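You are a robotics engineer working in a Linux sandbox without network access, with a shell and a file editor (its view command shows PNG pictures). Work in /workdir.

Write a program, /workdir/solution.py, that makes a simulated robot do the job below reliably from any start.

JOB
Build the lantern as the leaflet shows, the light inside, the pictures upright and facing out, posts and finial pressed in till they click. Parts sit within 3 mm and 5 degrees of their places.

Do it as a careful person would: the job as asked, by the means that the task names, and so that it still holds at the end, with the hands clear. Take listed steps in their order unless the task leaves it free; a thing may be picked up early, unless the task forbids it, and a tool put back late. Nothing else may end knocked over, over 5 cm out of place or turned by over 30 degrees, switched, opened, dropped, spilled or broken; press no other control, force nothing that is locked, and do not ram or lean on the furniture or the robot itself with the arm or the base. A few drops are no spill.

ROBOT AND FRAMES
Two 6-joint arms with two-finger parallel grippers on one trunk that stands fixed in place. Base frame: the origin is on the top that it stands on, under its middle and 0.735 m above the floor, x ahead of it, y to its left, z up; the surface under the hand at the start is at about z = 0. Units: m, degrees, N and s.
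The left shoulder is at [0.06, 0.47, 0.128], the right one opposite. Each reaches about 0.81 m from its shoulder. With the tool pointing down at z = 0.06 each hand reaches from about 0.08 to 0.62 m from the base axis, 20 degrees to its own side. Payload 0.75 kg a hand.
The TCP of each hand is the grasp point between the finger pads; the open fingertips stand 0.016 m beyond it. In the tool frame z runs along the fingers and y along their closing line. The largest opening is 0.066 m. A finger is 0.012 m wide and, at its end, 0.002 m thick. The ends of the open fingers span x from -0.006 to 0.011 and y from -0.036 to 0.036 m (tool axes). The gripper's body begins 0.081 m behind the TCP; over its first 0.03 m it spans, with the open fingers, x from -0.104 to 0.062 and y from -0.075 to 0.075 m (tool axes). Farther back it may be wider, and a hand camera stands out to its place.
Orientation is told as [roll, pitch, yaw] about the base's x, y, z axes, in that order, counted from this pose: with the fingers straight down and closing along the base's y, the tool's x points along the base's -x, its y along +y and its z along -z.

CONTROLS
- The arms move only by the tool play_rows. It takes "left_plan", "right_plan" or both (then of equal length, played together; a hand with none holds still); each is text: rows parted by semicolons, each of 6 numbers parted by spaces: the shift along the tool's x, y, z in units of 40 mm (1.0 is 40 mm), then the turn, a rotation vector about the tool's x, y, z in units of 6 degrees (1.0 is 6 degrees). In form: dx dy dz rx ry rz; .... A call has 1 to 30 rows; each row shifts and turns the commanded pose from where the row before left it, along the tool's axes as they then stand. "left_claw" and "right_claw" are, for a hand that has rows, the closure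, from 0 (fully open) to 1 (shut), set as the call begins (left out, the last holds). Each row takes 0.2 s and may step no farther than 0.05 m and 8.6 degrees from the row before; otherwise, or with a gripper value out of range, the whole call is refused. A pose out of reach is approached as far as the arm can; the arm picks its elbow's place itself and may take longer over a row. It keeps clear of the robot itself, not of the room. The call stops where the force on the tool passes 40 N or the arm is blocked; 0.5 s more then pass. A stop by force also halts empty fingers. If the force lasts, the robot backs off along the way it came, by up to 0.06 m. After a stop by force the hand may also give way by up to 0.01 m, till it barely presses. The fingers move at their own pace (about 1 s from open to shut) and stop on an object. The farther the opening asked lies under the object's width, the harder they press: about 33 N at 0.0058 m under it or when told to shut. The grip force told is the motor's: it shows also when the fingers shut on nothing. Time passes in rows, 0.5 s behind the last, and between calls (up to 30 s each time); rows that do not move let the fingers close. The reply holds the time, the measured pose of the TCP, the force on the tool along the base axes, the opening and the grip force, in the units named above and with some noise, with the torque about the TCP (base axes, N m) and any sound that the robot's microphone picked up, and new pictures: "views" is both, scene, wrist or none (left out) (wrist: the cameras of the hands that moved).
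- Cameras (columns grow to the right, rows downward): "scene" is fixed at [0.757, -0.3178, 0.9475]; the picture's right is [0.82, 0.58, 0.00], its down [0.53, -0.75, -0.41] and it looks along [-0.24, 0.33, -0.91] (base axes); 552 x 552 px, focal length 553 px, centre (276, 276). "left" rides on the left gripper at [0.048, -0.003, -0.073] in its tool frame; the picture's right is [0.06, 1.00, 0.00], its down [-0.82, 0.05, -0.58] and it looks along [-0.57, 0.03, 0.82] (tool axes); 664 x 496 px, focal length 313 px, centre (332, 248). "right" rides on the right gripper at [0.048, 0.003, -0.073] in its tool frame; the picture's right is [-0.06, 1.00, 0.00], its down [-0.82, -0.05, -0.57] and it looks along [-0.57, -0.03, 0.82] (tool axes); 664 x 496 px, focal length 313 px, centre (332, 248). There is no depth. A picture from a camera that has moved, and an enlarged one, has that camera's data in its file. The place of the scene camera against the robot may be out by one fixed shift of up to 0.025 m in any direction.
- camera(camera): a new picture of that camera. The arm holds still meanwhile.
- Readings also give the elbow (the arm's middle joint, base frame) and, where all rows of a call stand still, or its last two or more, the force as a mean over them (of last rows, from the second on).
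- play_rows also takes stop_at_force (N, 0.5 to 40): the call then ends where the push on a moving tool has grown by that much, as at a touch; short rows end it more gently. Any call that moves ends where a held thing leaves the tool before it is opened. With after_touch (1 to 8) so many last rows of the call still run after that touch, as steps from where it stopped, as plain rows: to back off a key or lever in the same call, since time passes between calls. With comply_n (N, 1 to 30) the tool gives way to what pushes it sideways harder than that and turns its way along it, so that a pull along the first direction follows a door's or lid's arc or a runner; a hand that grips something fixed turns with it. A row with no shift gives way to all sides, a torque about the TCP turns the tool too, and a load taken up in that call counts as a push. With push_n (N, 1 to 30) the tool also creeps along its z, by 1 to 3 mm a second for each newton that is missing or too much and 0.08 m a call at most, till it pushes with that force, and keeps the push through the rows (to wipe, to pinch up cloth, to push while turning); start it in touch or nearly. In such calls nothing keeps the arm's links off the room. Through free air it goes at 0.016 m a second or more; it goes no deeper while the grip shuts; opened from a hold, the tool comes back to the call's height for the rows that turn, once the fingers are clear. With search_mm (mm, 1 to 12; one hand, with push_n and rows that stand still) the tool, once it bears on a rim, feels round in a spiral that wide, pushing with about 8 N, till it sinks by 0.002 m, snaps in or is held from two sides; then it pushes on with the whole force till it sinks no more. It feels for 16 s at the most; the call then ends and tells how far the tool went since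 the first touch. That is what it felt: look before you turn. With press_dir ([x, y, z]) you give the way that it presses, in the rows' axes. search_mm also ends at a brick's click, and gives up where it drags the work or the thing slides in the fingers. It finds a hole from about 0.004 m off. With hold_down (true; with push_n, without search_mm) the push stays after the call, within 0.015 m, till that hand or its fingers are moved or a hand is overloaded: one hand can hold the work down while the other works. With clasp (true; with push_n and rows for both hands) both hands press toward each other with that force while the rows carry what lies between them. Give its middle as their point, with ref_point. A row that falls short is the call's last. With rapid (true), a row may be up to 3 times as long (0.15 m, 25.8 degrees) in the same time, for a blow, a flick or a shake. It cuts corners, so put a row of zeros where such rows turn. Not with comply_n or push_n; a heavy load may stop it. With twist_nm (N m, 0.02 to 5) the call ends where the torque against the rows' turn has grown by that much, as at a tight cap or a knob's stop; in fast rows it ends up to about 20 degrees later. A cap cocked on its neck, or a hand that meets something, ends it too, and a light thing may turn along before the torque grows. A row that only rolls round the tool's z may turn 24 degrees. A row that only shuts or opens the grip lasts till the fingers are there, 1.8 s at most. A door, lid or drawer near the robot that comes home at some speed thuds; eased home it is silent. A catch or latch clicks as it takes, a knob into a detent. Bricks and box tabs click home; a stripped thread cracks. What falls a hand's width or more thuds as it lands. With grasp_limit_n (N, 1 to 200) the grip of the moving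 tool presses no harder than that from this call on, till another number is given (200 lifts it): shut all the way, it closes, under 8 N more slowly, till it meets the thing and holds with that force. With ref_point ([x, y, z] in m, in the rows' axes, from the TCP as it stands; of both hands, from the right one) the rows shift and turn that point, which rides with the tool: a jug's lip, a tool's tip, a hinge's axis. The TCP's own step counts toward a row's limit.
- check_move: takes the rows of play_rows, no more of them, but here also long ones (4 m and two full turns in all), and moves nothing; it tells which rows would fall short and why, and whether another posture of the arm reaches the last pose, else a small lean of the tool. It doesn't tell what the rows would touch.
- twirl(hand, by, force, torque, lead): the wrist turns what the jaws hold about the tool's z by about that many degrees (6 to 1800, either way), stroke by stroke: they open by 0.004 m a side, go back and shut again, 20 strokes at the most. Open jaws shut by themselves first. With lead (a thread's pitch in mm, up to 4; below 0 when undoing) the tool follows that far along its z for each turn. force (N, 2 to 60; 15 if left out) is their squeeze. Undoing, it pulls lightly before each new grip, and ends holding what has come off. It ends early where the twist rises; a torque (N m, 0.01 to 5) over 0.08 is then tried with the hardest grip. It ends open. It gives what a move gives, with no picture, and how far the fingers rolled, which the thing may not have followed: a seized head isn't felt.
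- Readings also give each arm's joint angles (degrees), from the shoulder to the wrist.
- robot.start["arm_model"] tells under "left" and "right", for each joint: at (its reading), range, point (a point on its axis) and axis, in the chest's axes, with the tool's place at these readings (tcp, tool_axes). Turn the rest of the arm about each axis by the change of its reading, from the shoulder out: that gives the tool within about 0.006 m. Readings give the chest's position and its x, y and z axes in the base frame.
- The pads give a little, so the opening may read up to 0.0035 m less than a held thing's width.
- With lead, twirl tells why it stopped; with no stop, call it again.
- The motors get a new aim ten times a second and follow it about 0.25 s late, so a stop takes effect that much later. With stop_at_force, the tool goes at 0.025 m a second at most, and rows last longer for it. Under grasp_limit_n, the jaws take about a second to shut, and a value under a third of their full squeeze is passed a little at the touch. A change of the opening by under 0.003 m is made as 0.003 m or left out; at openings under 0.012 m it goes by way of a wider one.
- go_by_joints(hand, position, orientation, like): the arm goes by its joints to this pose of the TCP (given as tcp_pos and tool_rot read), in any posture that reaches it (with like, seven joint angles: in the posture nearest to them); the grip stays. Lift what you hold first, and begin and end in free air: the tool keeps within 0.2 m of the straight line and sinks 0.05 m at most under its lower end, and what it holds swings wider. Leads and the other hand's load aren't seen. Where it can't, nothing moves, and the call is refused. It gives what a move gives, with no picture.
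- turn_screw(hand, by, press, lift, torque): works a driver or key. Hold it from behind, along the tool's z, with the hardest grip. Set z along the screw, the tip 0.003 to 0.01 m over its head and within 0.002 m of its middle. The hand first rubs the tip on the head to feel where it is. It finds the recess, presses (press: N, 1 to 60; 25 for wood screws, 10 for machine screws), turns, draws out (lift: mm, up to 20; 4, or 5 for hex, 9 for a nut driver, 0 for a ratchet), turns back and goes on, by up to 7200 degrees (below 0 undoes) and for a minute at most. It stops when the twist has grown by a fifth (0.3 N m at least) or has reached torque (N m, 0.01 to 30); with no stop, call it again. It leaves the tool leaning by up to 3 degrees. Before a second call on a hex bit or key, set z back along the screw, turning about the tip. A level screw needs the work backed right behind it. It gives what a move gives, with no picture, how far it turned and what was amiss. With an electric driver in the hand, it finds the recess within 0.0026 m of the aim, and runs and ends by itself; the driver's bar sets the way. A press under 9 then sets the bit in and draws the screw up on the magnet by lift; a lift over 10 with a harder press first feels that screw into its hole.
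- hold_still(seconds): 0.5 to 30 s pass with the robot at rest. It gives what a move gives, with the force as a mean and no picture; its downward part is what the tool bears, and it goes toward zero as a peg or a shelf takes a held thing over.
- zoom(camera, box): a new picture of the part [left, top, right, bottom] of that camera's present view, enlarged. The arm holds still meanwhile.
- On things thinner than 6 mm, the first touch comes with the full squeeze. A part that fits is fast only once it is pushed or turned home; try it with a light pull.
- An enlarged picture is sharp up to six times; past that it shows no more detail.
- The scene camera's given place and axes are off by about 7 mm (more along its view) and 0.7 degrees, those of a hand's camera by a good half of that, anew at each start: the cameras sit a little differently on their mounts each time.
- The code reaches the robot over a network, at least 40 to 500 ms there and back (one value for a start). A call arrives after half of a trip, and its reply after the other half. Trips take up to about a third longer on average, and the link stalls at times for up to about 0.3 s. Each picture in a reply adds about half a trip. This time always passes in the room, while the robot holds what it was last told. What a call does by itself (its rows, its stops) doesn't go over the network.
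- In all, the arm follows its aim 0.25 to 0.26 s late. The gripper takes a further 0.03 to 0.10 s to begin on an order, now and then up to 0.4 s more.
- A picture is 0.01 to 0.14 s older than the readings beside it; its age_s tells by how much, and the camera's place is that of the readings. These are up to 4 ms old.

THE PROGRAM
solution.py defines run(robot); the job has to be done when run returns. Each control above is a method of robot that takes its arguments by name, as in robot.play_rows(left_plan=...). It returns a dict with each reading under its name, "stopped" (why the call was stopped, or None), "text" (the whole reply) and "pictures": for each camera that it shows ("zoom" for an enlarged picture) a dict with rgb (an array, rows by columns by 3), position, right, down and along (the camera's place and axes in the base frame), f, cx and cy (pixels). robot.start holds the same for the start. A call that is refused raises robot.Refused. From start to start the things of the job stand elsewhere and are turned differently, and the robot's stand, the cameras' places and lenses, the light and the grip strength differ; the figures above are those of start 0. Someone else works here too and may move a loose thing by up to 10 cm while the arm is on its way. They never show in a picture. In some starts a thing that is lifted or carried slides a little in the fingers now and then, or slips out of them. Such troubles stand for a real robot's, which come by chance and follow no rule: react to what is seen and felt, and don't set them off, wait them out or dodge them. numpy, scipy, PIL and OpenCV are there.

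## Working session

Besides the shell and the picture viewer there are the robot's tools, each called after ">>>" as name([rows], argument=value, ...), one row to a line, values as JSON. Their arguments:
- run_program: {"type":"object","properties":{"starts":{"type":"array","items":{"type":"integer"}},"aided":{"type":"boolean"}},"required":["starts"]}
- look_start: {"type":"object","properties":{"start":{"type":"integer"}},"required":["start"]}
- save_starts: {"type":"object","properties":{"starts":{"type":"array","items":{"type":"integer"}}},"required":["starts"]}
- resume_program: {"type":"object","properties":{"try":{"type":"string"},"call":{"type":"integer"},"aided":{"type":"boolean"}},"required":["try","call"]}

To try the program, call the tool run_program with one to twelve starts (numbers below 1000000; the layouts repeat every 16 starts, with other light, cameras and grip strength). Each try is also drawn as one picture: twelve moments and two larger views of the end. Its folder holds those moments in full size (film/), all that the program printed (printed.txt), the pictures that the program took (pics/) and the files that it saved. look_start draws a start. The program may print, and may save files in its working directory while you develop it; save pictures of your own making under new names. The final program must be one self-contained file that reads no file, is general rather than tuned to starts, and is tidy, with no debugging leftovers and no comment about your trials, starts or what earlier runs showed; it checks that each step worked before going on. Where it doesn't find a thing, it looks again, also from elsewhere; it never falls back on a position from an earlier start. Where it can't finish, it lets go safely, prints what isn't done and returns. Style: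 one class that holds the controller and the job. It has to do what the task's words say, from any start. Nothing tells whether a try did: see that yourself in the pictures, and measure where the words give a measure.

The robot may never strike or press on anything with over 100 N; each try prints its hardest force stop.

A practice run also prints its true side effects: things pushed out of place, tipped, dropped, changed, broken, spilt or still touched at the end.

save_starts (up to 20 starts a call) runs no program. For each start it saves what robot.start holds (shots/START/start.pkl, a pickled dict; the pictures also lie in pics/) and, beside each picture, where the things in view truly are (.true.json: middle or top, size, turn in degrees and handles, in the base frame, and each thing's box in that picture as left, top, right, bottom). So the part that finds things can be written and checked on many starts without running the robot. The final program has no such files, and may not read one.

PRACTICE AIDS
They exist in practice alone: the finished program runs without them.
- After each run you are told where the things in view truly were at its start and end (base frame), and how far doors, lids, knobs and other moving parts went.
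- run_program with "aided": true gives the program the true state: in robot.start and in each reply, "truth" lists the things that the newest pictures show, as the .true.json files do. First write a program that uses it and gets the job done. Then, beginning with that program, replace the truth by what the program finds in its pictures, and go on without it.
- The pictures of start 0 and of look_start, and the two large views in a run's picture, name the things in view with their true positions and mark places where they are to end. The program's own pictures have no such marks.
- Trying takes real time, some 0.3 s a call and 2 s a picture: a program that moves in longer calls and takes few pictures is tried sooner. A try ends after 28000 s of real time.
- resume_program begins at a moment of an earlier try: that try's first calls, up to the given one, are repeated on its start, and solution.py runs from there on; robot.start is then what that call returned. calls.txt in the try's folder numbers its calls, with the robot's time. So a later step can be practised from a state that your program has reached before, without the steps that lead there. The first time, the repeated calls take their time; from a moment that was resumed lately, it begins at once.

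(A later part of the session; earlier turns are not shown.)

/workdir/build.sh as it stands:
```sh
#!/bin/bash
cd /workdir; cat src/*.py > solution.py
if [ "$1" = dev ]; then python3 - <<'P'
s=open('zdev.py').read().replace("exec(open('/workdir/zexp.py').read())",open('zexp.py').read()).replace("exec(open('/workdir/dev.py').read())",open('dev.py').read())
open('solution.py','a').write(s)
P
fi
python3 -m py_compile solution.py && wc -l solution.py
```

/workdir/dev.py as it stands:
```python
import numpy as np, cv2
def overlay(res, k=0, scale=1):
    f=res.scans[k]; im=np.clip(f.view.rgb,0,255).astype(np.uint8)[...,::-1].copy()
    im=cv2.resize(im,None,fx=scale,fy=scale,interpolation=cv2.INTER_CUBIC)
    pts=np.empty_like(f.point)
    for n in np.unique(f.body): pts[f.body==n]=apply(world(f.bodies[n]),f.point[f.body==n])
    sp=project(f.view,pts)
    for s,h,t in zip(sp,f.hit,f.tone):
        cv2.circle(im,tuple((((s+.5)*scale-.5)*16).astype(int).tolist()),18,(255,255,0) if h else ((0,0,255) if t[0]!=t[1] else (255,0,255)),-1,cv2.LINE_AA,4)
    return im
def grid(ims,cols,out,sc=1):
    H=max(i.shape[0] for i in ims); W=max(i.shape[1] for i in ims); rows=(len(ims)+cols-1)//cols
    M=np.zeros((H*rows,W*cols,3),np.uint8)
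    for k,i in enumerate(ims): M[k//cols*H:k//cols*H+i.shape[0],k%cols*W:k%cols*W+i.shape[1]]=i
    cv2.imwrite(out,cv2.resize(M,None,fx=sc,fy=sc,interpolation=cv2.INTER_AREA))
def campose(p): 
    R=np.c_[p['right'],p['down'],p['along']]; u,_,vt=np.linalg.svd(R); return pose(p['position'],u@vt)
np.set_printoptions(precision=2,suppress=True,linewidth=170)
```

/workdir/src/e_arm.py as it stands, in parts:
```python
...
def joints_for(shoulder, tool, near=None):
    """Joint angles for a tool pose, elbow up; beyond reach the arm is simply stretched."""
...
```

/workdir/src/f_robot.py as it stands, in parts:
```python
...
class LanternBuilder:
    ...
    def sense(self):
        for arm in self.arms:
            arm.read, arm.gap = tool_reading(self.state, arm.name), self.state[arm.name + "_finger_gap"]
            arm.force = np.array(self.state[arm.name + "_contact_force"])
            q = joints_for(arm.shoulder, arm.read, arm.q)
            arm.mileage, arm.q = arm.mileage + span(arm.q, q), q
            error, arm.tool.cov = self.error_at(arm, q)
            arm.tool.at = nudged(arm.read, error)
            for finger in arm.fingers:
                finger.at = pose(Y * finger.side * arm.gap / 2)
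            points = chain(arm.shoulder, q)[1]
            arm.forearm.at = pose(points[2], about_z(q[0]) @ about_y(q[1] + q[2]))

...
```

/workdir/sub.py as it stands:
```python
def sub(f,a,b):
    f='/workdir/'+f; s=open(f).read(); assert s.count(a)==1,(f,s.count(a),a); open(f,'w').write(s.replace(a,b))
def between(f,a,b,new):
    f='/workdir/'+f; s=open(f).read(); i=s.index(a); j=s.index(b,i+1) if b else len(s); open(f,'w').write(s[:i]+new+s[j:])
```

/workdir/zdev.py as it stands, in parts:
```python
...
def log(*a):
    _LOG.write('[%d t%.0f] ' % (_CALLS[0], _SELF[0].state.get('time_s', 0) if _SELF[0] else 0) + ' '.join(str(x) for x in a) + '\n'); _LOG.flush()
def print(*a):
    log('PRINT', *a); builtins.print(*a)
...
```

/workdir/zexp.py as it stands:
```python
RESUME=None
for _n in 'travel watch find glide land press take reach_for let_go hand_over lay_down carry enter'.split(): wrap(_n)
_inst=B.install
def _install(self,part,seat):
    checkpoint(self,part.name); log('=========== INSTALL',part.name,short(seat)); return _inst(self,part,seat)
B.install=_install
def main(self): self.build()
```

```bash
cd /workdir && cut -c1-210 runs/023_start6/log.txt | awk '/INSTALL post/{n++} n>=4' | head -90; tail -12 runs/023_start5/log.txt | cut -c1-200; grep -n "Setback" -B4 runs/023_start5/log.txt | head -20 | cut -c1-220
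```

```text
[194 t318] =========== INSTALL post [-38.0 -38.0 0.0 | z 0.00 0.00 1.00 y 0.00 1.00 0.00]
[194 t318] > take right post [-7.4 0.0 76.1 | z 0.34 -0.00 -0.94 y -0.00 -1.00 0.00]
[194 t318] > reach_for right post [-7.4 0.0 76.1 | z 0.34 -0.00 -0.94 y -0.00 -1.00 0.00]
[194 t318] > travel right [532.9 -161.7 135.7 | z 0.34 -0.00 -0.94 y -0.00 -1.00 0.00] right_claw=0.3939
[196 t332]   drive right 45 rows; miss deg [ -0.12   0.05  -0.08   0.09  -0.03 360.09] mm [ 0.8 -0.5 -0. ] q [ 39.  31.  66. -18.  65. 222.] F [-2.9 -1.6  2.5]
[198 t332] measure #42 right:0.94/264 scene:0.99/228
[198 t332]      right moved (0.3 -0.7 -0.3 | -0.2 0.2 -0.2) sd (0.1 0.1 0.2 | 0.1 0.1 0.0)
[198 t332]      post moved (-0.1 0.1 -0.0 | 0.0 0.0 -0.1) sd (0.2 0.2 0.8 | 0.1 0.2 0.5) sup 0.95/80 [553.9 -161.7 22.0 | z 0.00 -0.00 1.00 y 0.01 1.00 0.00]
[198 t332] > glide right [541.8 -161.7 111.2 | z 0.34 -0.00 -0.94 y -0.01 -1.00 -0.00]
[199 t336]   drive right 6 rows; miss deg [  0.11  -0.31   0.52  -0.32  -0.27 357.26] mm [-1.  -0.4  0.4] q [ 39.  33.  67. -18.  62. 220.] F [-0.1  0.5  3.8]
[200 t336] measure #43 right:0.92/240
[200 t336]      right moved (-0.3 0.6 -0.4 | -0.0 0.1 -0.0) sd (0.2 0.2 0.2 | 0.1 0.1 0.0)
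[200 t336]      post moved (-0.1 -0.0 -0.1 | -0.2 0.2 0.1) sd (0.5 0.4 0.6 | 0.3 0.4 0.7) sup 1.00/33 [553.7 -161.7 21.9 | z 0.00 0.00 1.00 y 0.00 1.00 -0.00]
[200 t336] > glide right [546.6 -161.5 98.0 | z 0.34 -0.00 -0.94 y -0.00 -1.00 0.00]
[201 t339]   drive right 5 rows; miss deg [ -0.    -0.25   0.58  -0.12  -0.43 356.9 ] mm [-0.6 -0.6 -0.6] q [ 38.  34.  67. -18.  61. 219.] F [-9.6 -5.6  0.4]
[201 t339] > glide right [546.6 -161.5 98.0 | z 0.34 -0.00 -0.94 y -0.00 -1.00 0.00]
[202 t341] CALL play_rows None {'right hand out of reach, approached as far as the arm can': 'row 6 (row 6: joint 6 at its end (1 is at the shoulder); short by 0.001 m and 5.0 degrees)'} ['right hand out of rea
[202 t341]   drive right 5 rows; miss deg [  0.28   0.01   0.2   -0.42  -0.04 322.62] mm [-1.3  1.1 -0.9] q [ 39.  35.  67. -18.  61. 185.] F [-4.1 -3.6  0.4]
[202 t341] > glide right [546.6 -161.5 98.0 | z 0.34 -0.00 -0.94 y -0.00 -1.00 0.00]
[203 t343] CALL play_rows None {'right hand out of reach, approached as far as the arm can': 'row 2 (row 2: joint 6 at its end (1 is at the shoulder); short by 0.002 m and 7.0 degrees)'} ['right hand out of rea
[203 t343]   drive right 12 rows; miss deg [  0.62   0.11   1.01  -1.12  -0.89 322.47] mm [-2.6  2.4 -5.5] q [ 39.  35.  67. -19.  60. 185.] F [8.4 6.4 2.4]
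[205 t348]   claw right 0.0 -> 0.0 24.9
[206 t350]   claw right 40.0 -> 39.9 0.0
[206 t350] PRINT Setback: the fingers missed the post.
[206 t350] CHECKPOINT post 206
[206 t350] =========== INSTALL post [-38.0 -38.0 0.0 | z 0.00 0.00 1.00 y 0.00 1.00 0.00]
[206 t350] > take right post [-7.4 0.0 76.1 | z 0.34 -0.00 -0.94 y -0.00 -1.00 0.00]
[206 t350] > reach_for right post [-7.4 0.0 76.1 | z 0.34 -0.00 -0.94 y -0.00 -1.00 0.00]
[206 t350] > travel right [533.0 -161.4 135.7 | z 0.34 -0.00 -0.94 y -0.00 -1.00 0.00] right_claw=0.3939
[207 t355]   drive right 20 rows; miss deg [  1.53   2.71   0.29  -0.04  -0.21 378.18] mm [ -9.1  12.1 -28.3] q [ 41.  34.  66. -18.  65. 240.] F [9.4 9.8 1. ]
[209 t355] measure #44 right:0.97/321 scene:0.99/222
[209 t355]      right moved (-0.0 0.0 -0.5 | -0.0 0.0 -0.1) sd (0.2 0.1 0.1 | 0.1 0.1 0.0)
[209 t355]      post moved (-0.0 0.2 0.4 | 0.1 -0.1 1.6) sd (0.2 0.2 0.6 | 0.1 0.1 0.5) sup 0.99/90 [553.7 -161.5 22.4 | z 0.00 -0.00 1.00 y -0.02 1.00 0.00]
[209 t355] > glide right [541.7 -161.8 111.6 | z 0.34 0.01 -0.94 y 0.02 -1.00 -0.00]
[210 t359]   drive right 7 rows; miss deg [  1.76   0.87   1.99  -1.86  -1.05 373.12] mm [-10.5   7.7 -18.3] q [ 40.  34.  69. -19.  61. 234.] F [12.8 11.8  0. ]
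[211 t359] measure #45 right:0.93/276
[211 t359]      right moved (0.1 0.2 1.1 | 0.0 0.0 0.0) sd (0.2 0.2 0.1 | 0.1 0.1 0.0)
[211 t359]      post moved (-0.0 -0.1 -0.1 | -0.1 0.2 0.1) sd (0.4 0.4 0.5 | 0.3 0.3 0.5) sup 0.98/49 [553.6 -161.6 22.2 | z 0.01 0.00 1.00 y -0.03 1.00 -0.00]
[211 t359] > glide right [546.7 -161.7 98.4 | z 0.34 0.01 -0.94 y 0.03 -1.00 0.00]
[212 t362]   drive right 6 rows; miss deg [  1.52   2.02   0.6   -0.97  -1.1  368.97] mm [ -7.2  11.  -22.1] q [ 40.  36.  67. -18.  59. 229.] F [ 4.4  5.3 -0.7]
[212 t362] > glide right [546.7 -161.7 98.4 | z 0.34 0.01 -0.94 y 0.03 -1.00 0.00]
[213 t364]   drive right 6 rows; miss deg [  1.47   0.61   1.55  -1.94  -0.71 367.46] mm [ -8.2   5.6 -13.2] q [ 40.  35.  68. -19.  60. 228.] F [ 7.9  7.4 -2.2]
[213 t364] > glide right [546.7 -161.7 98.4 | z 0.34 0.01 -0.94 y 0.03 -1.00 0.00]
[214 t365]   drive right 5 rows; miss deg [  1.48   0.58   1.11  -1.87  -0.54 367.31] mm [ -7.3   6.7 -10.4] q [ 40.  35.  68. -19.  60. 228.] F [12.1 11.3 -0.4]
[216 t369]   claw right 0.0 -> 6.6 32.5
[217 t370]   claw right 40.0 -> 39.6 0.0
[217 t370] PRINT Setback: the fingers missed the post.
[217 t370] CHECKPOINT post 217
[217 t370] =========== INSTALL post [-38.0 -38.0 0.0 | z 0.00 0.00 1.00 y 0.00 1.00 0.00]
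[217 t370] > take right post [-7.4 0.0 76.1 | z 0.34 -0.00 -0.94 y 0.00 -1.00 0.00]
[217 t370] > reach_for right post [-7.4 0.0 76.1 | z 0.34 -0.00 -0.94 y 0.00 -1.00 0.00]
[217 t370] > travel right [533.2 -161.9 136.0 | z 0.34 0.01 -0.94 y 0.03 -1.00 0.00] right_claw=0.3939
[218 t375]   drive right 16 rows; miss deg [  1.62   0.81   1.92  -0.7   -1.54 365.98] mm [ -9.9  10.7 -17.8] q [ 41.  31.  68. -18.  64. 226.] F [2.  2.4 3.9]
[220 t375] measure #46 right:0.94/276 scene:0.99/223
[220 t375]      right moved (0.2 0.2 -0.1 | -0.0 -0.1 0.0) sd (0.1 0.1 0.1 | 0.1 0.0 0.0)
[220 t375]      post moved (0.5 -0.3 0.0 | 0.1 -0.2 -8.2) sd (0.2 0.2 0.6 | 0.1 0.1 0.5) sup 0.95/88 [554.1 -161.9 22.3 | z 0.00 0.00 1.00 y 0.12 0.99 -0.00]
[220 t375] > glide right [542.1 -160.5 111.5 | z 0.34 -0.04 -0.94 y -0.12 -0.99 0.00]
[221 t378]   drive right 5 rows; miss deg [  0.66   1.17   0.37   0.93   0.76 323.12] mm [ -8.8   4.4 -15.5] q [ 40.  36.  64. -19.  66. 193.] F [-7.9 -6.7 -0.8]
[222 t378] measure #47 right:0.82/234
[222 t378]      right moved (0.2 0.6 -0.9 | -0.1 -0.1 0.1) sd (0.2 0.3 0.2 | 0.1 0.1 0.1)
[222 t378]      post moved (0.7 0.2 -0.0 | -1.1 1.0 0.2) sd (0.3 0.4 0.7 | 0.4 0.3 0.9) sup 0.33/60 [554.8 -161.8 22.2 | z 0.02 0.02 1.00 y 0.11 0.99 -0.02]
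[222 t378] PRINT Setback: the post is not where it was.
[222 t378] > travel left [359.8 470.0 258.0 | z 0.00 0.00 -1.00 y 0.00 1.00 0.00]
[223 t384]   drive left 21 rows; miss deg [ 0.11 -0.04  0.28  0.42 -0.07 -0.53] mm [-0.7  2.  -1.3] q [  0. -11.  96.  -1.  96.  -0.] F [ 1.7  0.2 -4.4]
[223 t384] > travel right [360.2 -470.0 258.0 | z 0.00 0.00 -1.00 y 0.00 1.00 0.00]
[224 t386] CALL play_rows None {'right hand out of reach, approached as far as the arm can': 'row 3 (row 3: joint 6 at its end (1 is at the shoulder); short by 0.002 m and 5.0 degrees)'} ['right hand out of rea
[225 t390]   drive right 33 rows; miss deg [ 26.64  39.25 -29.68 -12.72 -15.16 251.16] mm [ 180.3  200.7 -105.1] q [ 28.  27.  69. -17.  76. 252.] F [13.7  7.7  2.5]
[227 t390] > find post [ns,ns]
[227 t390] Traceback (most recent call last):
  File "solution.py", line 1799, in run
    main(self)
    ~~~~^^^^^^
  File "solution.py", line 1788, in main
    def main(self): self.build()
                    ~~~~~~~~~~^^
  File "solution.py", line 1700, in build
    self.fill(parts, seats)
    ~~~~~~~~~^^^^^^^^^^^^^^
  File "solution.py", line 1681, in fill
    self.find(part, self.scene_views())
    ~~~~~~~~~^^^^^^^^^^^^^^^^^^^^^^^^^^
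  File "solution.py", line 1752, in g
    r = f(self, *a, **k)
  File "solution.py", line 1271, in find
    for place in self.blobs(view, part.tone, *part.patch)[:4]:
                                  ^^^^^^^^^
AttributeError: 'types.SimpleNamespace' object has no attribute 'tone'

[227 t390] PRINT AttributeError: 'types.SimpleNamespace' object has no attribute 'tone'
[227 t390] PRINT real 554 s, cpu 47 s
  File "solution.py", line 1788, in main
    def main(self): self.build()
                    ~~~~~~~~~~^^
  File "solution.py", line 1700, in build
    self.fill(parts, seats)
    ~~~~~~~~~^^^^^^^^^^^^^^
  File "solution.py", line 1687, in fill
    raise RuntimeError(f"the {part.name} could not be put in")
RuntimeError: the puck could not be put in

[22 t40] PRINT RuntimeError: the puck could not be put in
[22 t40] PRINT real 83 s, cpu 29 s
32-[22 t40]      scene moved (3.0 -3.1 0.7 | 0.1 0.1 -0.1) sd (1.5 1.5 1.3 | 0.1 0.1 0.0)
33-[22 t40]      base moved (-0.1 0.0 -0.0 | -0.0 -0.0 -0.2) sd (0.2 0.2 0.0 | 0.0 0.0 0.2) sup 0.99/67 [470.0 -118.5 29.0 | z -0.00 0.00 1.00 y 0.01 1.00 -0.00]
34-[22 t40]      puck moved (-1.8 -2.2 -4.4 | -1.9 0.9 -0.0) sd (0.4 0.4 0.6 | 1.0 1.1 0.1) sup 0.98/95 [333.1 -213.0 12.4 | z -0.02 -0.02 1.00 y 0.98 -0.18 0.02]
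35-[22 t40] > glide right [331.1 -219.4 56.9 | z 0.04 0.10 -0.99 y 0.98 -0.18 0.02]
36:[22 t40] PRINT Setback: play_rows was refused: row 1 steps farther than a row can; nothing moved.
--
38-[22 t40] =========== INSTALL puck [-0.0 -0.0 -10.0 | z 0.00 0.00 1.00 y 0.00 1.00 0.00]
39-[22 t40] > take right puck [3.5 0.0 31.0 | z -0.00 -0.00 -1.00 y -0.00 1.00 0.00]
40-[22 t40] > reach_for right puck [3.5 0.0 31.0 | z -0.00 -0.00 -1.00 y -0.00 1.00 0.00]
41-[22 t40] > travel right [330.8 -217.6 83.3 | z 0.02 0.02 -1.00 y 0.98 -0.18 0.02] right_claw=0
42:[22 t40] PRINT Setback: play_rows was refused: row 1 steps farther than a row can; nothing moved.
--
44-[22 t40] =========== INSTALL puck [-0.0 -0.0 -10.0 | z 0.00 0.00 1.00 y 0.00 1.00 0.00]
45-[22 t40] > take right puck [3.5 0.0 31.0 | z -0.00 -0.00 -1.00 y -0.00 1.00 0.00]
46-[22 t40] > reach_for right puck [3.5 0.0 31.0 | z -0.00 -0.00 -1.00 y -0.00 1.00 0.00]
47-[22 t40] > travel right [330.8 -217.6 83.3 | z 0.02 0.02 -1.00 y 0.98 -0.18 0.02] right_claw=0
48:[22 t40] PRINT Setback: play_rows was refused: row 1 steps farther than a row can; nothing moved.
--
50-[22 t40] =========== INSTALL puck [-0.0 -0.0 -10.0 | z 0.00 0.00 1.00 y 0.00 1.00 0.00]
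51-[22 t40] > take right puck [3.5 0.0 31.0 | z -0.00 -0.00 -1.00 y -0.00 1.00 0.00]
```

```bash
cd /workdir && for s in 0 3 6; do grep -E "INSTALL|MISS|IN \(|SEATED|heard|Setback|costs" runs/023_start$s/log.txt | cut -c1-160; done
```

```text
[18 t29] =========== INSTALL puck [-0.0 -0.0 -10.0 | z 0.00 0.00 1.00 y 0.00 1.00 0.00]
[42 t79]    MISS (-0.2 0.9 0.6 | 1.6 0.3 -0.0)
[46 t84]    MISS (-0.2 -0.1 -0.5 | 0.9 0.4 -0.1)
[52 t93]    IN (-0.4 -0.1 -0.3 | -2.1 1.3 0.1)
[58 t100]    SEATED True (-0.4 0.1 -0.8 | -1.4 0.1 0.0)
[58 t100] costs [[1.2, 1.2, 1.2, 1.2], [0.7, 0.7, 0.7, 0.7], [0.6, 0.7, 0.6, 0.6], [0.7, 0.7, 0.7, 0.7]]
[58 t100] =========== INSTALL post [38.0 38.0 0.0 | z 0.00 0.00 1.00 y 0.00 1.00 0.00]
[82 t142]    MISS (0.5 -0.4 -1.1 | -0.0 0.1 -0.2)
[86 t146]    MISS (0.0 -0.4 0.5 | -0.1 -0.0 0.3)
[92 t155]    IN (-0.1 -0.1 1.9 | -0.7 1.0 0.0)
[96 t163] CALL play_rows None {'heard': 'snap'} []
[103 t169]    SEATED True (-0.1 -0.0 -0.1 | 0.1 0.0 0.1)
[103 t169] costs [[0.7, 0.7, 0.7], [0.7, 0.6, 0.6], [0.7, 0.7, 0.7]]
[103 t169] =========== INSTALL post [-38.0 38.0 0.0 | z 0.00 0.00 1.00 y 0.00 1.00 0.00]
[115 t200] PRINT Setback: the fingers missed the post.
[115 t200] =========== INSTALL post [-38.0 38.0 0.0 | z 0.00 0.00 1.00 y 0.00 1.00 0.00]
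[118 t202] PRINT Setback: the post is not where it was.
[118 t202] =========== INSTALL post [-38.0 38.0 0.0 | z 0.00 0.00 1.00 y 0.00 1.00 0.00]
[123 t212] PRINT Setback: the post is not where it was.
[124 t219] PRINT Setback: play_rows was refused: row 1 steps farther than a row can; nothing moved.
[18 t30] =========== INSTALL puck [-0.0 -0.0 -10.0 | z 0.00 0.00 1.00 y 0.00 1.00 0.00]
[40 t74]    MISS (1.1 1.1 0.1 | -0.3 -1.8 -0.0)
[44 t79]    MISS (1.1 0.2 -0.3 | 0.6 -0.4 0.1)
[48 t85]    MISS (-0.4 0.3 -0.3 | -0.1 -0.2 0.1)
[54 t95]    IN (-1.0 0.4 -0.0 | 0.3 1.2 -0.1)
[60 t102]    SEATED True (-0.6 0.4 -0.7 | -0.4 1.2 0.0)
[60 t102] costs [[1.5, 1.5, 1.5, 1.5], [0.9, 0.9, 0.9, 0.9], [0.6, 0.7, 0.6, 0.6], [0.9, 0.9, 0.9, 0.9]]
[60 t102] =========== INSTALL post [38.0 38.0 0.0 | z 0.00 0.00 1.00 y 0.00 1.00 0.00]
[83 t162]    MISS (1.4 -2.1 -2.9 | -0.6 -0.3 -0.2)
[87 t167]    MISS (1.5 -0.1 -1.3 | -0.1 -0.2 -0.1)
[91 t172]    MISS (-0.1 -0.2 -0.6 | 0.2 0.1 0.1)
[97 t182]    IN (0.1 -0.2 3.1 | -0.5 -0.9 0.2)
[102 t194] CALL play_rows None {'heard': 'snap'} []
[109 t200]    SEATED True (0.0 0.1 -0.0 | 0.0 0.0 0.1)
[109 t200] costs [[0.8, 0.8, 0.8], [0.7, 0.6, 0.6], [0.8, 0.8, 0.8]]
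[109 t200] =========== INSTALL post [-38.0 38.0 0.0 | z 0.00 0.00 1.00 y 0.00 1.00 0.00]
[135 t261]    MISS (-0.8 6.6 12.3 | 13.0 -0.4 -38.2)
[140 t271]    MISS (-8.4 -0.5 23.6 | 12.4 0.1 -38.4)
[145 t283]    MISS (-13.0 -8.3 44.1 | 11.2 -0.6 -38.5)
[150 t296]    MISS (-17.5 -13.5 59.8 | 10.4 -0.7 -38.3)
[155 t309]    MISS (-23.6 -16.5 67.5 | 10.3 -0.4 -38.7)
[163 t330]    IN (-38.3 -61.3 140.4 | -29.3 7.3 84.5)
[163 t330] PRINT Setback: play_rows was refused: row 1 steps farther than a row can; nothing moved.
[163 t330] =========== INSTALL post [-38.0 38.0 0.0 | z 0.00 0.00 1.00 y 0.00 1.00 0.00]
[163 t330] PRINT Setback: play_rows was refused: row 1 steps farther than a row can; nothing moved.
[163 t330] =========== INSTALL post [-38.0 38.0 0.0 | z 0.00 0.00 1.00 y 0.00 1.00 0.00]
[163 t330] PRINT Setback: play_rows was refused: row 1 steps farther than a row can; nothing moved.
[163 t330] =========== INSTALL post [-38.0 38.0 0.0 | z 0.00 0.00 1.00 y 0.00 1.00 0.00]
[163 t330] PRINT Setback: play_rows was refused: row 1 steps farther than a row can; nothing moved.
[18 t27] =========== INSTALL puck [-0.0 -0.0 -10.0 | z 0.00 0.00 1.00 y 0.00 1.00 0.00]
[37 t64]    MISS (-0.4 -0.7 -1.1 | 0.4 0.4 -0.1)
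[41 t68]    MISS (-0.4 -0.4 -1.2 | -0.4 0.1 -0.1)
[47 t77]    IN (-0.2 0.5 0.4 | -1.0 -0.2 0.1)
[53 t83]    SEATED True (-0.2 0.3 -0.7 | -0.3 -0.7 0.0)
[53 t83] costs [[2.5, 3.7, 3.7, 3.6], [1.3, 1.3, 1.3, 1.3], [0.9, 1.0, 0.9, 0.9], [1.5, 1.5, 1.5, 1.5]]
[53 t83] =========== INSTALL post [38.0 38.0 0.0 | z 0.00 0.00 1.00 y 0.00 1.00 0.00]
[73 t121]    MISS (-1.4 -1.5 -2.6 | -0.2 0.1 -0.1)
[77 t126]    MISS (-0.9 0.8 -0.6 | 0.1 -0.0 -0.2)
[81 t130]    MISS (0.9 1.3 1.7 | 0.1 -0.1 0.3)
[85 t135]    MISS (-0.5 1.3 0.2 | 0.2 0.0 0.2)
[91 t144]    IN (-0.2 0.3 1.0 | 0.0 0.4 -0.1)
[96 t152] CALL play_rows None {'heard': 'snap'} []
[103 t158]    SEATED True (-0.0 -0.1 -0.2 | 0.2 0.1 -0.1)
[103 t158] costs [[1.4, 1.4, 1.4], [1.0, 0.9, 0.9], [1.6, 1.6, 1.6]]
[103 t158] =========== INSTALL post [38.0 -38.0 0.0 | z 0.00 0.00 1.00 y 0.00 1.00 0.00]
[127 t203]    MISS (-0.5 0.3 -1.6 | -0.0 -0.2 -0.2)
[131 t208]    MISS (0.3 -0.6 -0.6 | -0.1 0.1 -0.2)
[137 t216]    IN (0.1 0.2 1.0 | 0.2 -0.1 -0.1)
[139 t221] CALL play_rows None {'heard': 'snap'} []
[146 t227]    SEATED True (-0.0 -0.0 0.1 | 0.1 0.1 -0.0)
[146 t227] costs [[1.3, 1.3], [1.0, 0.9]]
[146 t227] =========== INSTALL post [-38.0 38.0 0.0 | z 0.00 0.00 1.00 y 0.00 1.00 0.00]
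[174 t293]    MISS (0.5 -2.2 -0.2 | -0.6 -0.3 -0.6)
[178 t298]    MISS (0.4 -0.4 0.1 | 0.0 -0.2 -0.2)
[184 t307]    IN (-0.0 0.1 1.2 | 0.0 0.1 0.2)
[187 t313] CALL play_rows None {'heard': 'snap'} []
[194 t318]    SEATED True (0.2 0.0 -0.1 | 0.1 -0.1 0.0)
[194 t318] =========== INSTALL post [-38.0 -38.0 0.0 | z 0.00 0.00 1.00 y 0.00 1.00 0.00]
[206 t350] PRINT Setback: the fingers missed the post.
[206 t350] =========== INSTALL post [-38.0 -38.0 0.0 | z 0.00 0.00 1.00 y 0.00 1.00 0.00]
[217 t370] PRINT Setback: the fingers missed the post.
[217 t370] =========== INSTALL post [-38.0 -38.0 0.0 | z 0.00 0.00 1.00 y 0.00 1.00 0.00]
[222 t378] PRINT Setback: the post is not where it was.
```

```bash
cd /workdir && python3 - <<'E'
from sub import *
sub('src/f_robot.py','q = joints_for(arm.shoulder, arm.read, arm.q)\n            arm.mileage','q = joints_for(arm.shoulder, arm.read)\n            arm.mileage')
E
./build.sh dev; python3 - <<'E'
import pickle
S=pickle.load(open('/workdir/shots/0/start.pkl','rb')); print(S['arm_model']['right']['range'])
E
```

```text
1803 solution.py
[[-175.0, 175.0], [-104.0, 70.0], [0.0, 0.0], [2.0, 178.0], [-175.0, 175.0], [-105.0, 126.0], [-175.0, 175.0]]
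```

>>> run_program(starts=[0,3,5,6])

```text
start 0: the program ran to its end; ended at 1019 s after 592 calls; force stops 1, the hardest at 42 N; side effects: none; picture: runs/024_start0/film.png
truly, at the start (base frame, m): light puck middle [0.58, -0.067, 0.028], turned 23.0 degrees; picture panel middle [0.557, 0.058, 0.051], turned 90.0 degrees; picture panel middle [0.557, 0.16, 0.051], turned 90.0 degrees; picture panel middle [0.472, 0.058, 0.051], turned 90.0 degrees; picture panel middle [0.472, 0.16, 0.051], turned 90.0 degrees; lantern roof middle [0.389, -0.36, 0.03], turned -33.0 degrees; corner post middle [0.555, -0.195, 0.061], turned 90.0 degrees; corner post middle [0.555, -0.265, 0.061], turned 90.0 degrees; corner post middle [0.477, -0.195, 0.061], turned 90.0 degrees; corner post middle [0.477, -0.265, 0.061], turned 90.0 degrees; finial middle [0.479, 0.244, 0.012], turned 75.0 degrees; leaflet middle [0.2, -0.1, 0.133], turned 90.0 degrees; lantern base middle [0.47, -0.07, 0.02], turned 90.0 degrees; lantern kit board middle [0.47, -0.07, 0.013], turned 90.0 degrees
truly, at the end (base frame, m): picture panel middle [0.496, -0.077, 0.069], turned 91.0 degrees; picture panel middle [0.459, -0.115, 0.069], turned 1.0 degrees; picture panel middle [0.457, -0.039, 0.069], turned -179.0 degrees; lantern roof middle [0.458, -0.077, 0.128], turned -179.0 degrees; corner post middle [0.497, -0.115, 0.068], turned 93.0 degrees; corner post middle [0.421, -0.115, 0.068], turned 91.0 degrees; corner post middle [0.496, -0.039, 0.068], turned 91.0 degrees; corner post middle [0.42, -0.039, 0.068], turned -90.0 degrees; finial middle [0.458, -0.077, 0.156], turned -157.0 degrees; leaflet middle [0.2, -0.1, 0.133], turned 90.0 degrees
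Setback: the finial is not where it was.
Setback: the left arm was stopped: stopped in row 3 (left hand): the force on the tool passed its limit at 42 N (the readings are from after the stop); the commanded pose is now the measured one.
Setback: the finial has not clicked.
real 1527 s, cpu 125 s

start 3: the program ran to its end; ended at 1129 s after 615 calls; force stops 1, the hardest at 41 N; side effects: none; picture: runs/024_start3/film.png
truly, at the start (base frame, m): light puck middle [0.592, -0.068, 0.028], turned 162.0 degrees; picture panel middle [0.557, 0.058, 0.051], turned 90.0 degrees; picture panel middle [0.557, 0.16, 0.051], turned 90.0 degrees; picture panel middle [0.472, 0.058, 0.051], turned 90.0 degrees; picture panel middle [0.472, 0.16, 0.051], turned 90.0 degrees; lantern roof middle [0.498, -0.361, 0.03], turned -155.0 degrees; corner post middle [0.555, -0.195, 0.061], turned 90.0 degrees; corner post middle [0.555, -0.265, 0.061], turned 90.0 degrees; corner post middle [0.477, -0.195, 0.061], turned 90.0 degrees; corner post middle [0.477, -0.265, 0.061], turned 90.0 degrees; finial middle [0.393, 0.225, 0.02], turned 132.0 degrees; leaflet middle [0.174, -0.084, 0.133], turned 88.0 degrees; lantern base middle [0.47, -0.07, 0.02], turned 90.0 degrees; lantern kit board middle [0.47, -0.07, 0.013], turned 90.0 degrees
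truly, at the end (base frame, m): picture panel middle [0.504, -0.067, 0.069], turned 90.0 degrees; picture panel middle [0.467, -0.029, 0.069], turned -180.0 degrees; picture panel middle [0.429, -0.067, 0.069], turned -90.0 degrees; lantern roof middle [0.466, -0.067, 0.128], turned -90.0 degrees; corner post middle [0.504, -0.105, 0.068], turned 90.0 degrees; corner post middle [0.428, -0.105, 0.068], turned -180.0 degrees; corner post middle [0.504, -0.029, 0.068], turned 0.0 degrees; corner post middle [0.428, -0.029, 0.068], turned 180.0 degrees; finial middle [0.466, -0.067, 0.156], turned 138.0 degrees
Setback: the left arm was stopped: stopped in row 3 (left hand): the force on the tool passed its limit at 41 N (the readings are from after the stop); the commanded pose is now the measured one.
Setback: the finial has not clicked.
real 1739 s, cpu 121 s

start 5: the program ran to its end; ended at 683 s after 493 calls; force stops 0; side effects: none; picture: runs/024_start5/film.png
truly, at the start (base frame, m): light puck middle [0.333, -0.216, 0.028], turned -173.0 degrees; picture panel middle [0.557, 0.008, 0.051], turned 90.0 degrees; picture panel middle [0.557, 0.11, 0.051], turned 90.0 degrees; picture panel middle [0.472, 0.008, 0.051], turned 90.0 degrees; picture panel middle [0.472, 0.11, 0.051], turned 90.0 degrees; lantern roof middle [0.38, -0.315, 0.03], turned 90.0 degrees; corner post middle [0.555, -0.245, 0.061], turned 90.0 degrees; corner post middle [0.555, -0.315, 0.061], turned 90.0 degrees; corner post middle [0.477, -0.245, 0.061], turned 90.0 degrees; corner post middle [0.477, -0.315, 0.061], turned 90.0 degrees; finial middle [0.322, 0.038, 0.02], turned 127.0 degrees; leaflet middle [0.174, -0.099, 0.133], turned 89.0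 degrees; lantern base middle [0.47, -0.12, 0.02], turned 90.0 degrees; lantern kit board middle [0.47, -0.12, 0.013], turned 90.0 degrees
truly, at the end (base frame, m): light puck middle [0.466, -0.12, 0.036], turned 2.0 degrees; picture panel middle [0.504, -0.121, 0.069], turned 89.0 degrees; picture panel middle [0.428, -0.119, 0.069], turned -91.0 degrees; picture panel middle [0.467, -0.082, 0.069], turned 179.0 degrees; picture panel middle [0.465, -0.158, 0.069], turned -1.0 degrees; lantern roof middle [0.466, -0.12, 0.128], turned -91.0 degrees; corner post middle [0.503, -0.159, 0.068], turned 88.0 degrees; corner post middle [0.427, -0.157, 0.068], turned 89.0 degrees; corner post middle [0.505, -0.083, 0.068], turned -1.0 degrees; corner post middle [0.429, -0.081, 0.068], turned -1.0 degrees; finial middle [0.322, 0.038, 0.02], turned 127.0 degrees; lantern base middle [0.466, -0.12, 0.02], turned 89.0 degrees; lantern kit board middle [0.47, -0.12, 0.013], turned 90.0 degrees; leaflet middle [0.174, -0.099, 0.133], turned 89.0 degrees
Setback: no grip brings the finial to its place.
Setback: no grip brings the finial to its place.
Setback: no grip brings the finial to its place.
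Setback: no grip brings the finial to its place.
RuntimeError: the finial could not be put in
real 1080 s, cpu 114 s

start 6: the program ran to its end; ended at 1066 s after 625 calls; force stops 0; side effects: none; picture: runs/024_start6/film.png
truly, at the start (base frame, m): light puck middle [0.538, -0.259, 0.028], turned -43.0 degrees; picture panel middle [0.557, 0.158, 0.051], turned 90.0 degrees; picture panel middle [0.557, 0.26, 0.051], turned 90.0 degrees; picture panel middle [0.472, 0.158, 0.051], turned 90.0 degrees; picture panel middle [0.472, 0.26, 0.051], turned 90.0 degrees; lantern roof middle [0.373, -0.098, 0.03], turned -95.0 degrees; corner post middle [0.555, -0.095, 0.061], turned 90.0 degrees; corner post middle [0.555, -0.165, 0.061], turned 90.0 degrees; corner post middle [0.477, -0.095, 0.061], turned 90.0 degrees; corner post middle [0.477, -0.165, 0.061], turned 90.0 degrees; finial middle [0.601, 0.217, 0.02], turned 65.0 degrees; leaflet middle [0.177, 0.01, 0.133], turned 88.0 degrees; lantern base middle [0.47, 0.03, 0.02], turned 90.0 degrees; lantern kit board middle [0.47, 0.03, 0.013], turned 90.0 degrees
truly, at the end (base frame, m): picture panel middle [0.498, 0.03, 0.069], turned 94.0 degrees; picture panel middle [0.423, 0.024, 0.069], turned -86.0 degrees; picture panel middle [0.462, -0.011, 0.069], turned 4.0 degrees; lantern roof middle [0.46, 0.027, 0.128], turned -176.0 degrees; corner post middle [0.501, -0.009, 0.068], turned -176.0 degrees; corner post middle [0.425, -0.014, 0.068], turned -176.0 degrees; corner post middle [0.496, 0.067, 0.068], turned 94.0 degrees; corner post middle [0.42, 0.062, 0.068], turned 94.0 degrees; finial middle [0.459, 0.027, 0.157], turned 55.0 degrees; lantern base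 middle [0.46, 0.027, 0.02], turned 94.0 degrees; lantern kit board middle [0.47, 0.03, 0.013], turned 90.0 degrees; leaflet middle [0.177, 0.01, 0.133], turned 88.0 degrees
Setback: the finial has not clicked.
Setback: the fingers missed the finial.
Setback: the left arm has no clear way.
Setback: the finial has not clicked.
RuntimeError: the finial could not be put in
real 1598 s, cpu 134 s
```

View /workdir/runs/024_start0/film.png

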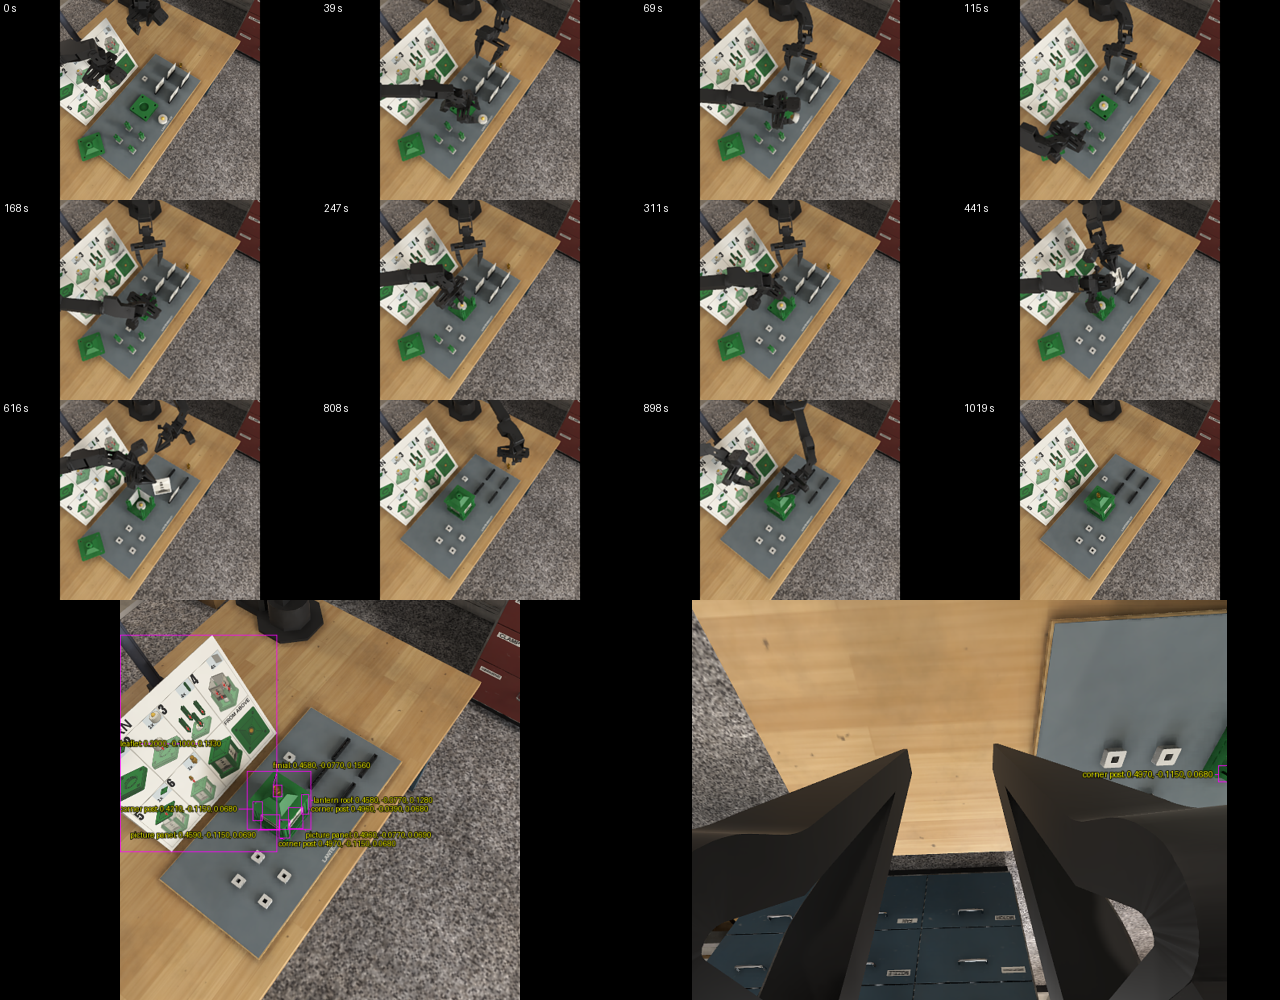

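```bash
cd /workdir
cat > ev.sh <<'E'
#!/bin/bash
# ev.sh RUN : key events
grep -E "INSTALL|MISS|IN \(|SEATED|heard|Setback|CALL|PRINT" /workdir/runs/$1/log.txt | sed 's/ | z .*//; s/=========== //' | cut -c1-${2:-150}
E
chmod +x ev.sh; ./ev.sh 024_start0 | tail -62
```

```text
[492 t841]    MISS (0.1 -0.6 0.4 | -0.2 0.0 0.2)
[496 t846]    MISS (0.5 -0.3 -1.1 | -0.1 0.1 -0.0)
[502 t856]    IN (0.1 0.1 1.8 | -0.0 -0.9 0.3)
[509 t868] CALL play_rows stopped in row 3 (left hand): the force on the tool passed its limit at 42 N (the readings are from after the stop); the com
[510 t870] CALL go_by_joints None {'stops so far': '1, the hardest at 42 N'} []
[510 t870] PRINT Setback: the left arm was stopped: stopped in row 3 (left hand): the force on the tool passed its limit at 42 N (the readings are fro
[510 t870] INSTALL finial [0.0 0.0 117.3
[511 t873] CALL play_rows None {'stops so far': '1, the hardest at 42 N'} []
[515 t878] CALL play_rows None {'stops so far': '1, the hardest at 42 N'} []
[518 t878]    MISS (-0.1 0.8 -0.5 | 0.1 -0.0 0.1)
[519 t883] CALL play_rows None {'stops so far': '1, the hardest at 42 N'} []
[522 t883]    MISS (-0.3 1.7 -4.4 | 0.0 -0.2 0.3)
[523 t888] CALL play_rows None {'stops so far': '1, the hardest at 42 N'} []
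[526 t888]    MISS (-0.0 -0.1 0.6 | 0.2 0.2 -0.2)
[527 t895] CALL play_rows None {'stops so far': '1, the hardest at 42 N'} []
[528 t896] CALL play_rows None {'stops so far': '1, the hardest at 42 N'} []
[529 t898] CALL play_rows None {'stops so far': '1, the hardest at 42 N'} []
[532 t898]    IN (-0.2 0.1 1.7 | 0.2 -0.4 0.1)
[533 t902] CALL play_rows None {'stops so far': '1, the hardest at 42 N'} []
[534 t903] CALL play_rows None {'stops so far': '1, the hardest at 42 N'} []
[535 t905] CALL play_rows None {'stops so far': '1, the hardest at 42 N'} []
[536 t906] CALL play_rows None {'stops so far': '1, the hardest at 42 N'} []
[537 t908] CALL play_rows None {'stops so far': '1, the hardest at 42 N'} []
[538 t909] CALL play_rows None {'stops so far': '1, the hardest at 42 N'} []
[539 t910] CALL play_rows None {'stops so far': '1, the hardest at 42 N'} []
[540 t912] CALL play_rows None {'stops so far': '1, the hardest at 42 N'} []
[541 t913] CALL play_rows None {'stops so far': '1, the hardest at 42 N'} []
[542 t915] CALL play_rows None {'stops so far': '1, the hardest at 42 N'} []
[543 t917] CALL play_rows None {'stops so far': '1, the hardest at 42 N'} []
[546 t917]    SEATED True (-0.0 0.1 1.8 | 0.2 -0.2 -0.0)
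[546 t917] PRINT Setback: the finial has not clicked.
[546 t917] INSTALL finial [0.0 0.0 117.3
[547 t931] CALL play_rows None {'stops so far': '1, the hardest at 42 N'} []
[548 t938] CALL play_rows None {'stops so far': '1, the hardest at 42 N'} []
[549 t941] CALL play_rows None {'stops so far': '1, the hardest at 42 N'} []
[552 t944] CALL play_rows None {'stops so far': '1, the hardest at 42 N'} []
[554 t947] CALL play_rows None {'stops so far': '1, the hardest at 42 N'} []
[555 t948] CALL play_rows None {'stops so far': '1, the hardest at 42 N'} []
[556 t949] CALL play_rows None {'stops so far': '1, the hardest at 42 N'} []
[557 t952] CALL play_rows None {'stops so far': '1, the hardest at 42 N'} []
[560 t960] CALL play_rows None {'stops so far': '1, the hardest at 42 N'} []
[561 t961] CALL play_rows None {'stops so far': '1, the hardest at 42 N'} []
[563 t969] CALL play_rows None {'stops so far': '1, the hardest at 42 N'} []
[564 t974] CALL play_rows None {'stops so far': '1, the hardest at 42 N'} []
[568 t979] CALL play_rows None {'stops so far': '1, the hardest at 42 N'} []
[571 t979]    MISS (-0.2 -0.6 -1.4 | 0.1 -0.0 0.0)
[572 t984] CALL play_rows None {'stops so far': '1, the hardest at 42 N'} []
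[575 t984]    MISS (0.1 0.1 -0.9 | -0.2 0.0 -0.2)
[576 t991] CALL play_rows None {'stops so far': '1, the hardest at 42 N'} []
[577 t992] CALL play_rows None {'stops so far': '1, the hardest at 42 N'} []
[578 t993] CALL play_rows None {'stops so far': '1, the hardest at 42 N'} []
[581 t993]    IN (-0.2 -0.1 2.1 | 0.5 0.3 0.4)
[582 t997] CALL play_rows None {'stops so far': '1, the hardest at 42 N'} []
[583 t998] CALL play_rows None {'heard': 'snap', 'stops so far': '1, the hardest at 42 N'} []
[584 t1000] CALL play_rows None {'stops so far': '1, the hardest at 42 N'} []
[585 t1001] CALL play_rows None {'stops so far': '1, the hardest at 42 N'} []
[586 t1002] CALL play_rows None {'stops so far': '1, the hardest at 42 N'} []
[587 t1004] CALL play_rows None {'stops so far': '1, the hardest at 42 N'} []
[590 t1004]    SEATED True (0.1 0.1 0.7 | -0.2 -0.4 -0.0)
[591 t1012] CALL play_rows None {'stops so far': '1, the hardest at 42 N'} []
[592 t1019] CALL play_rows None {'stops so far': '1, the hardest at 42 N'} []
[592 t1019] PRINT real 1527 s, cpu 125 s
```

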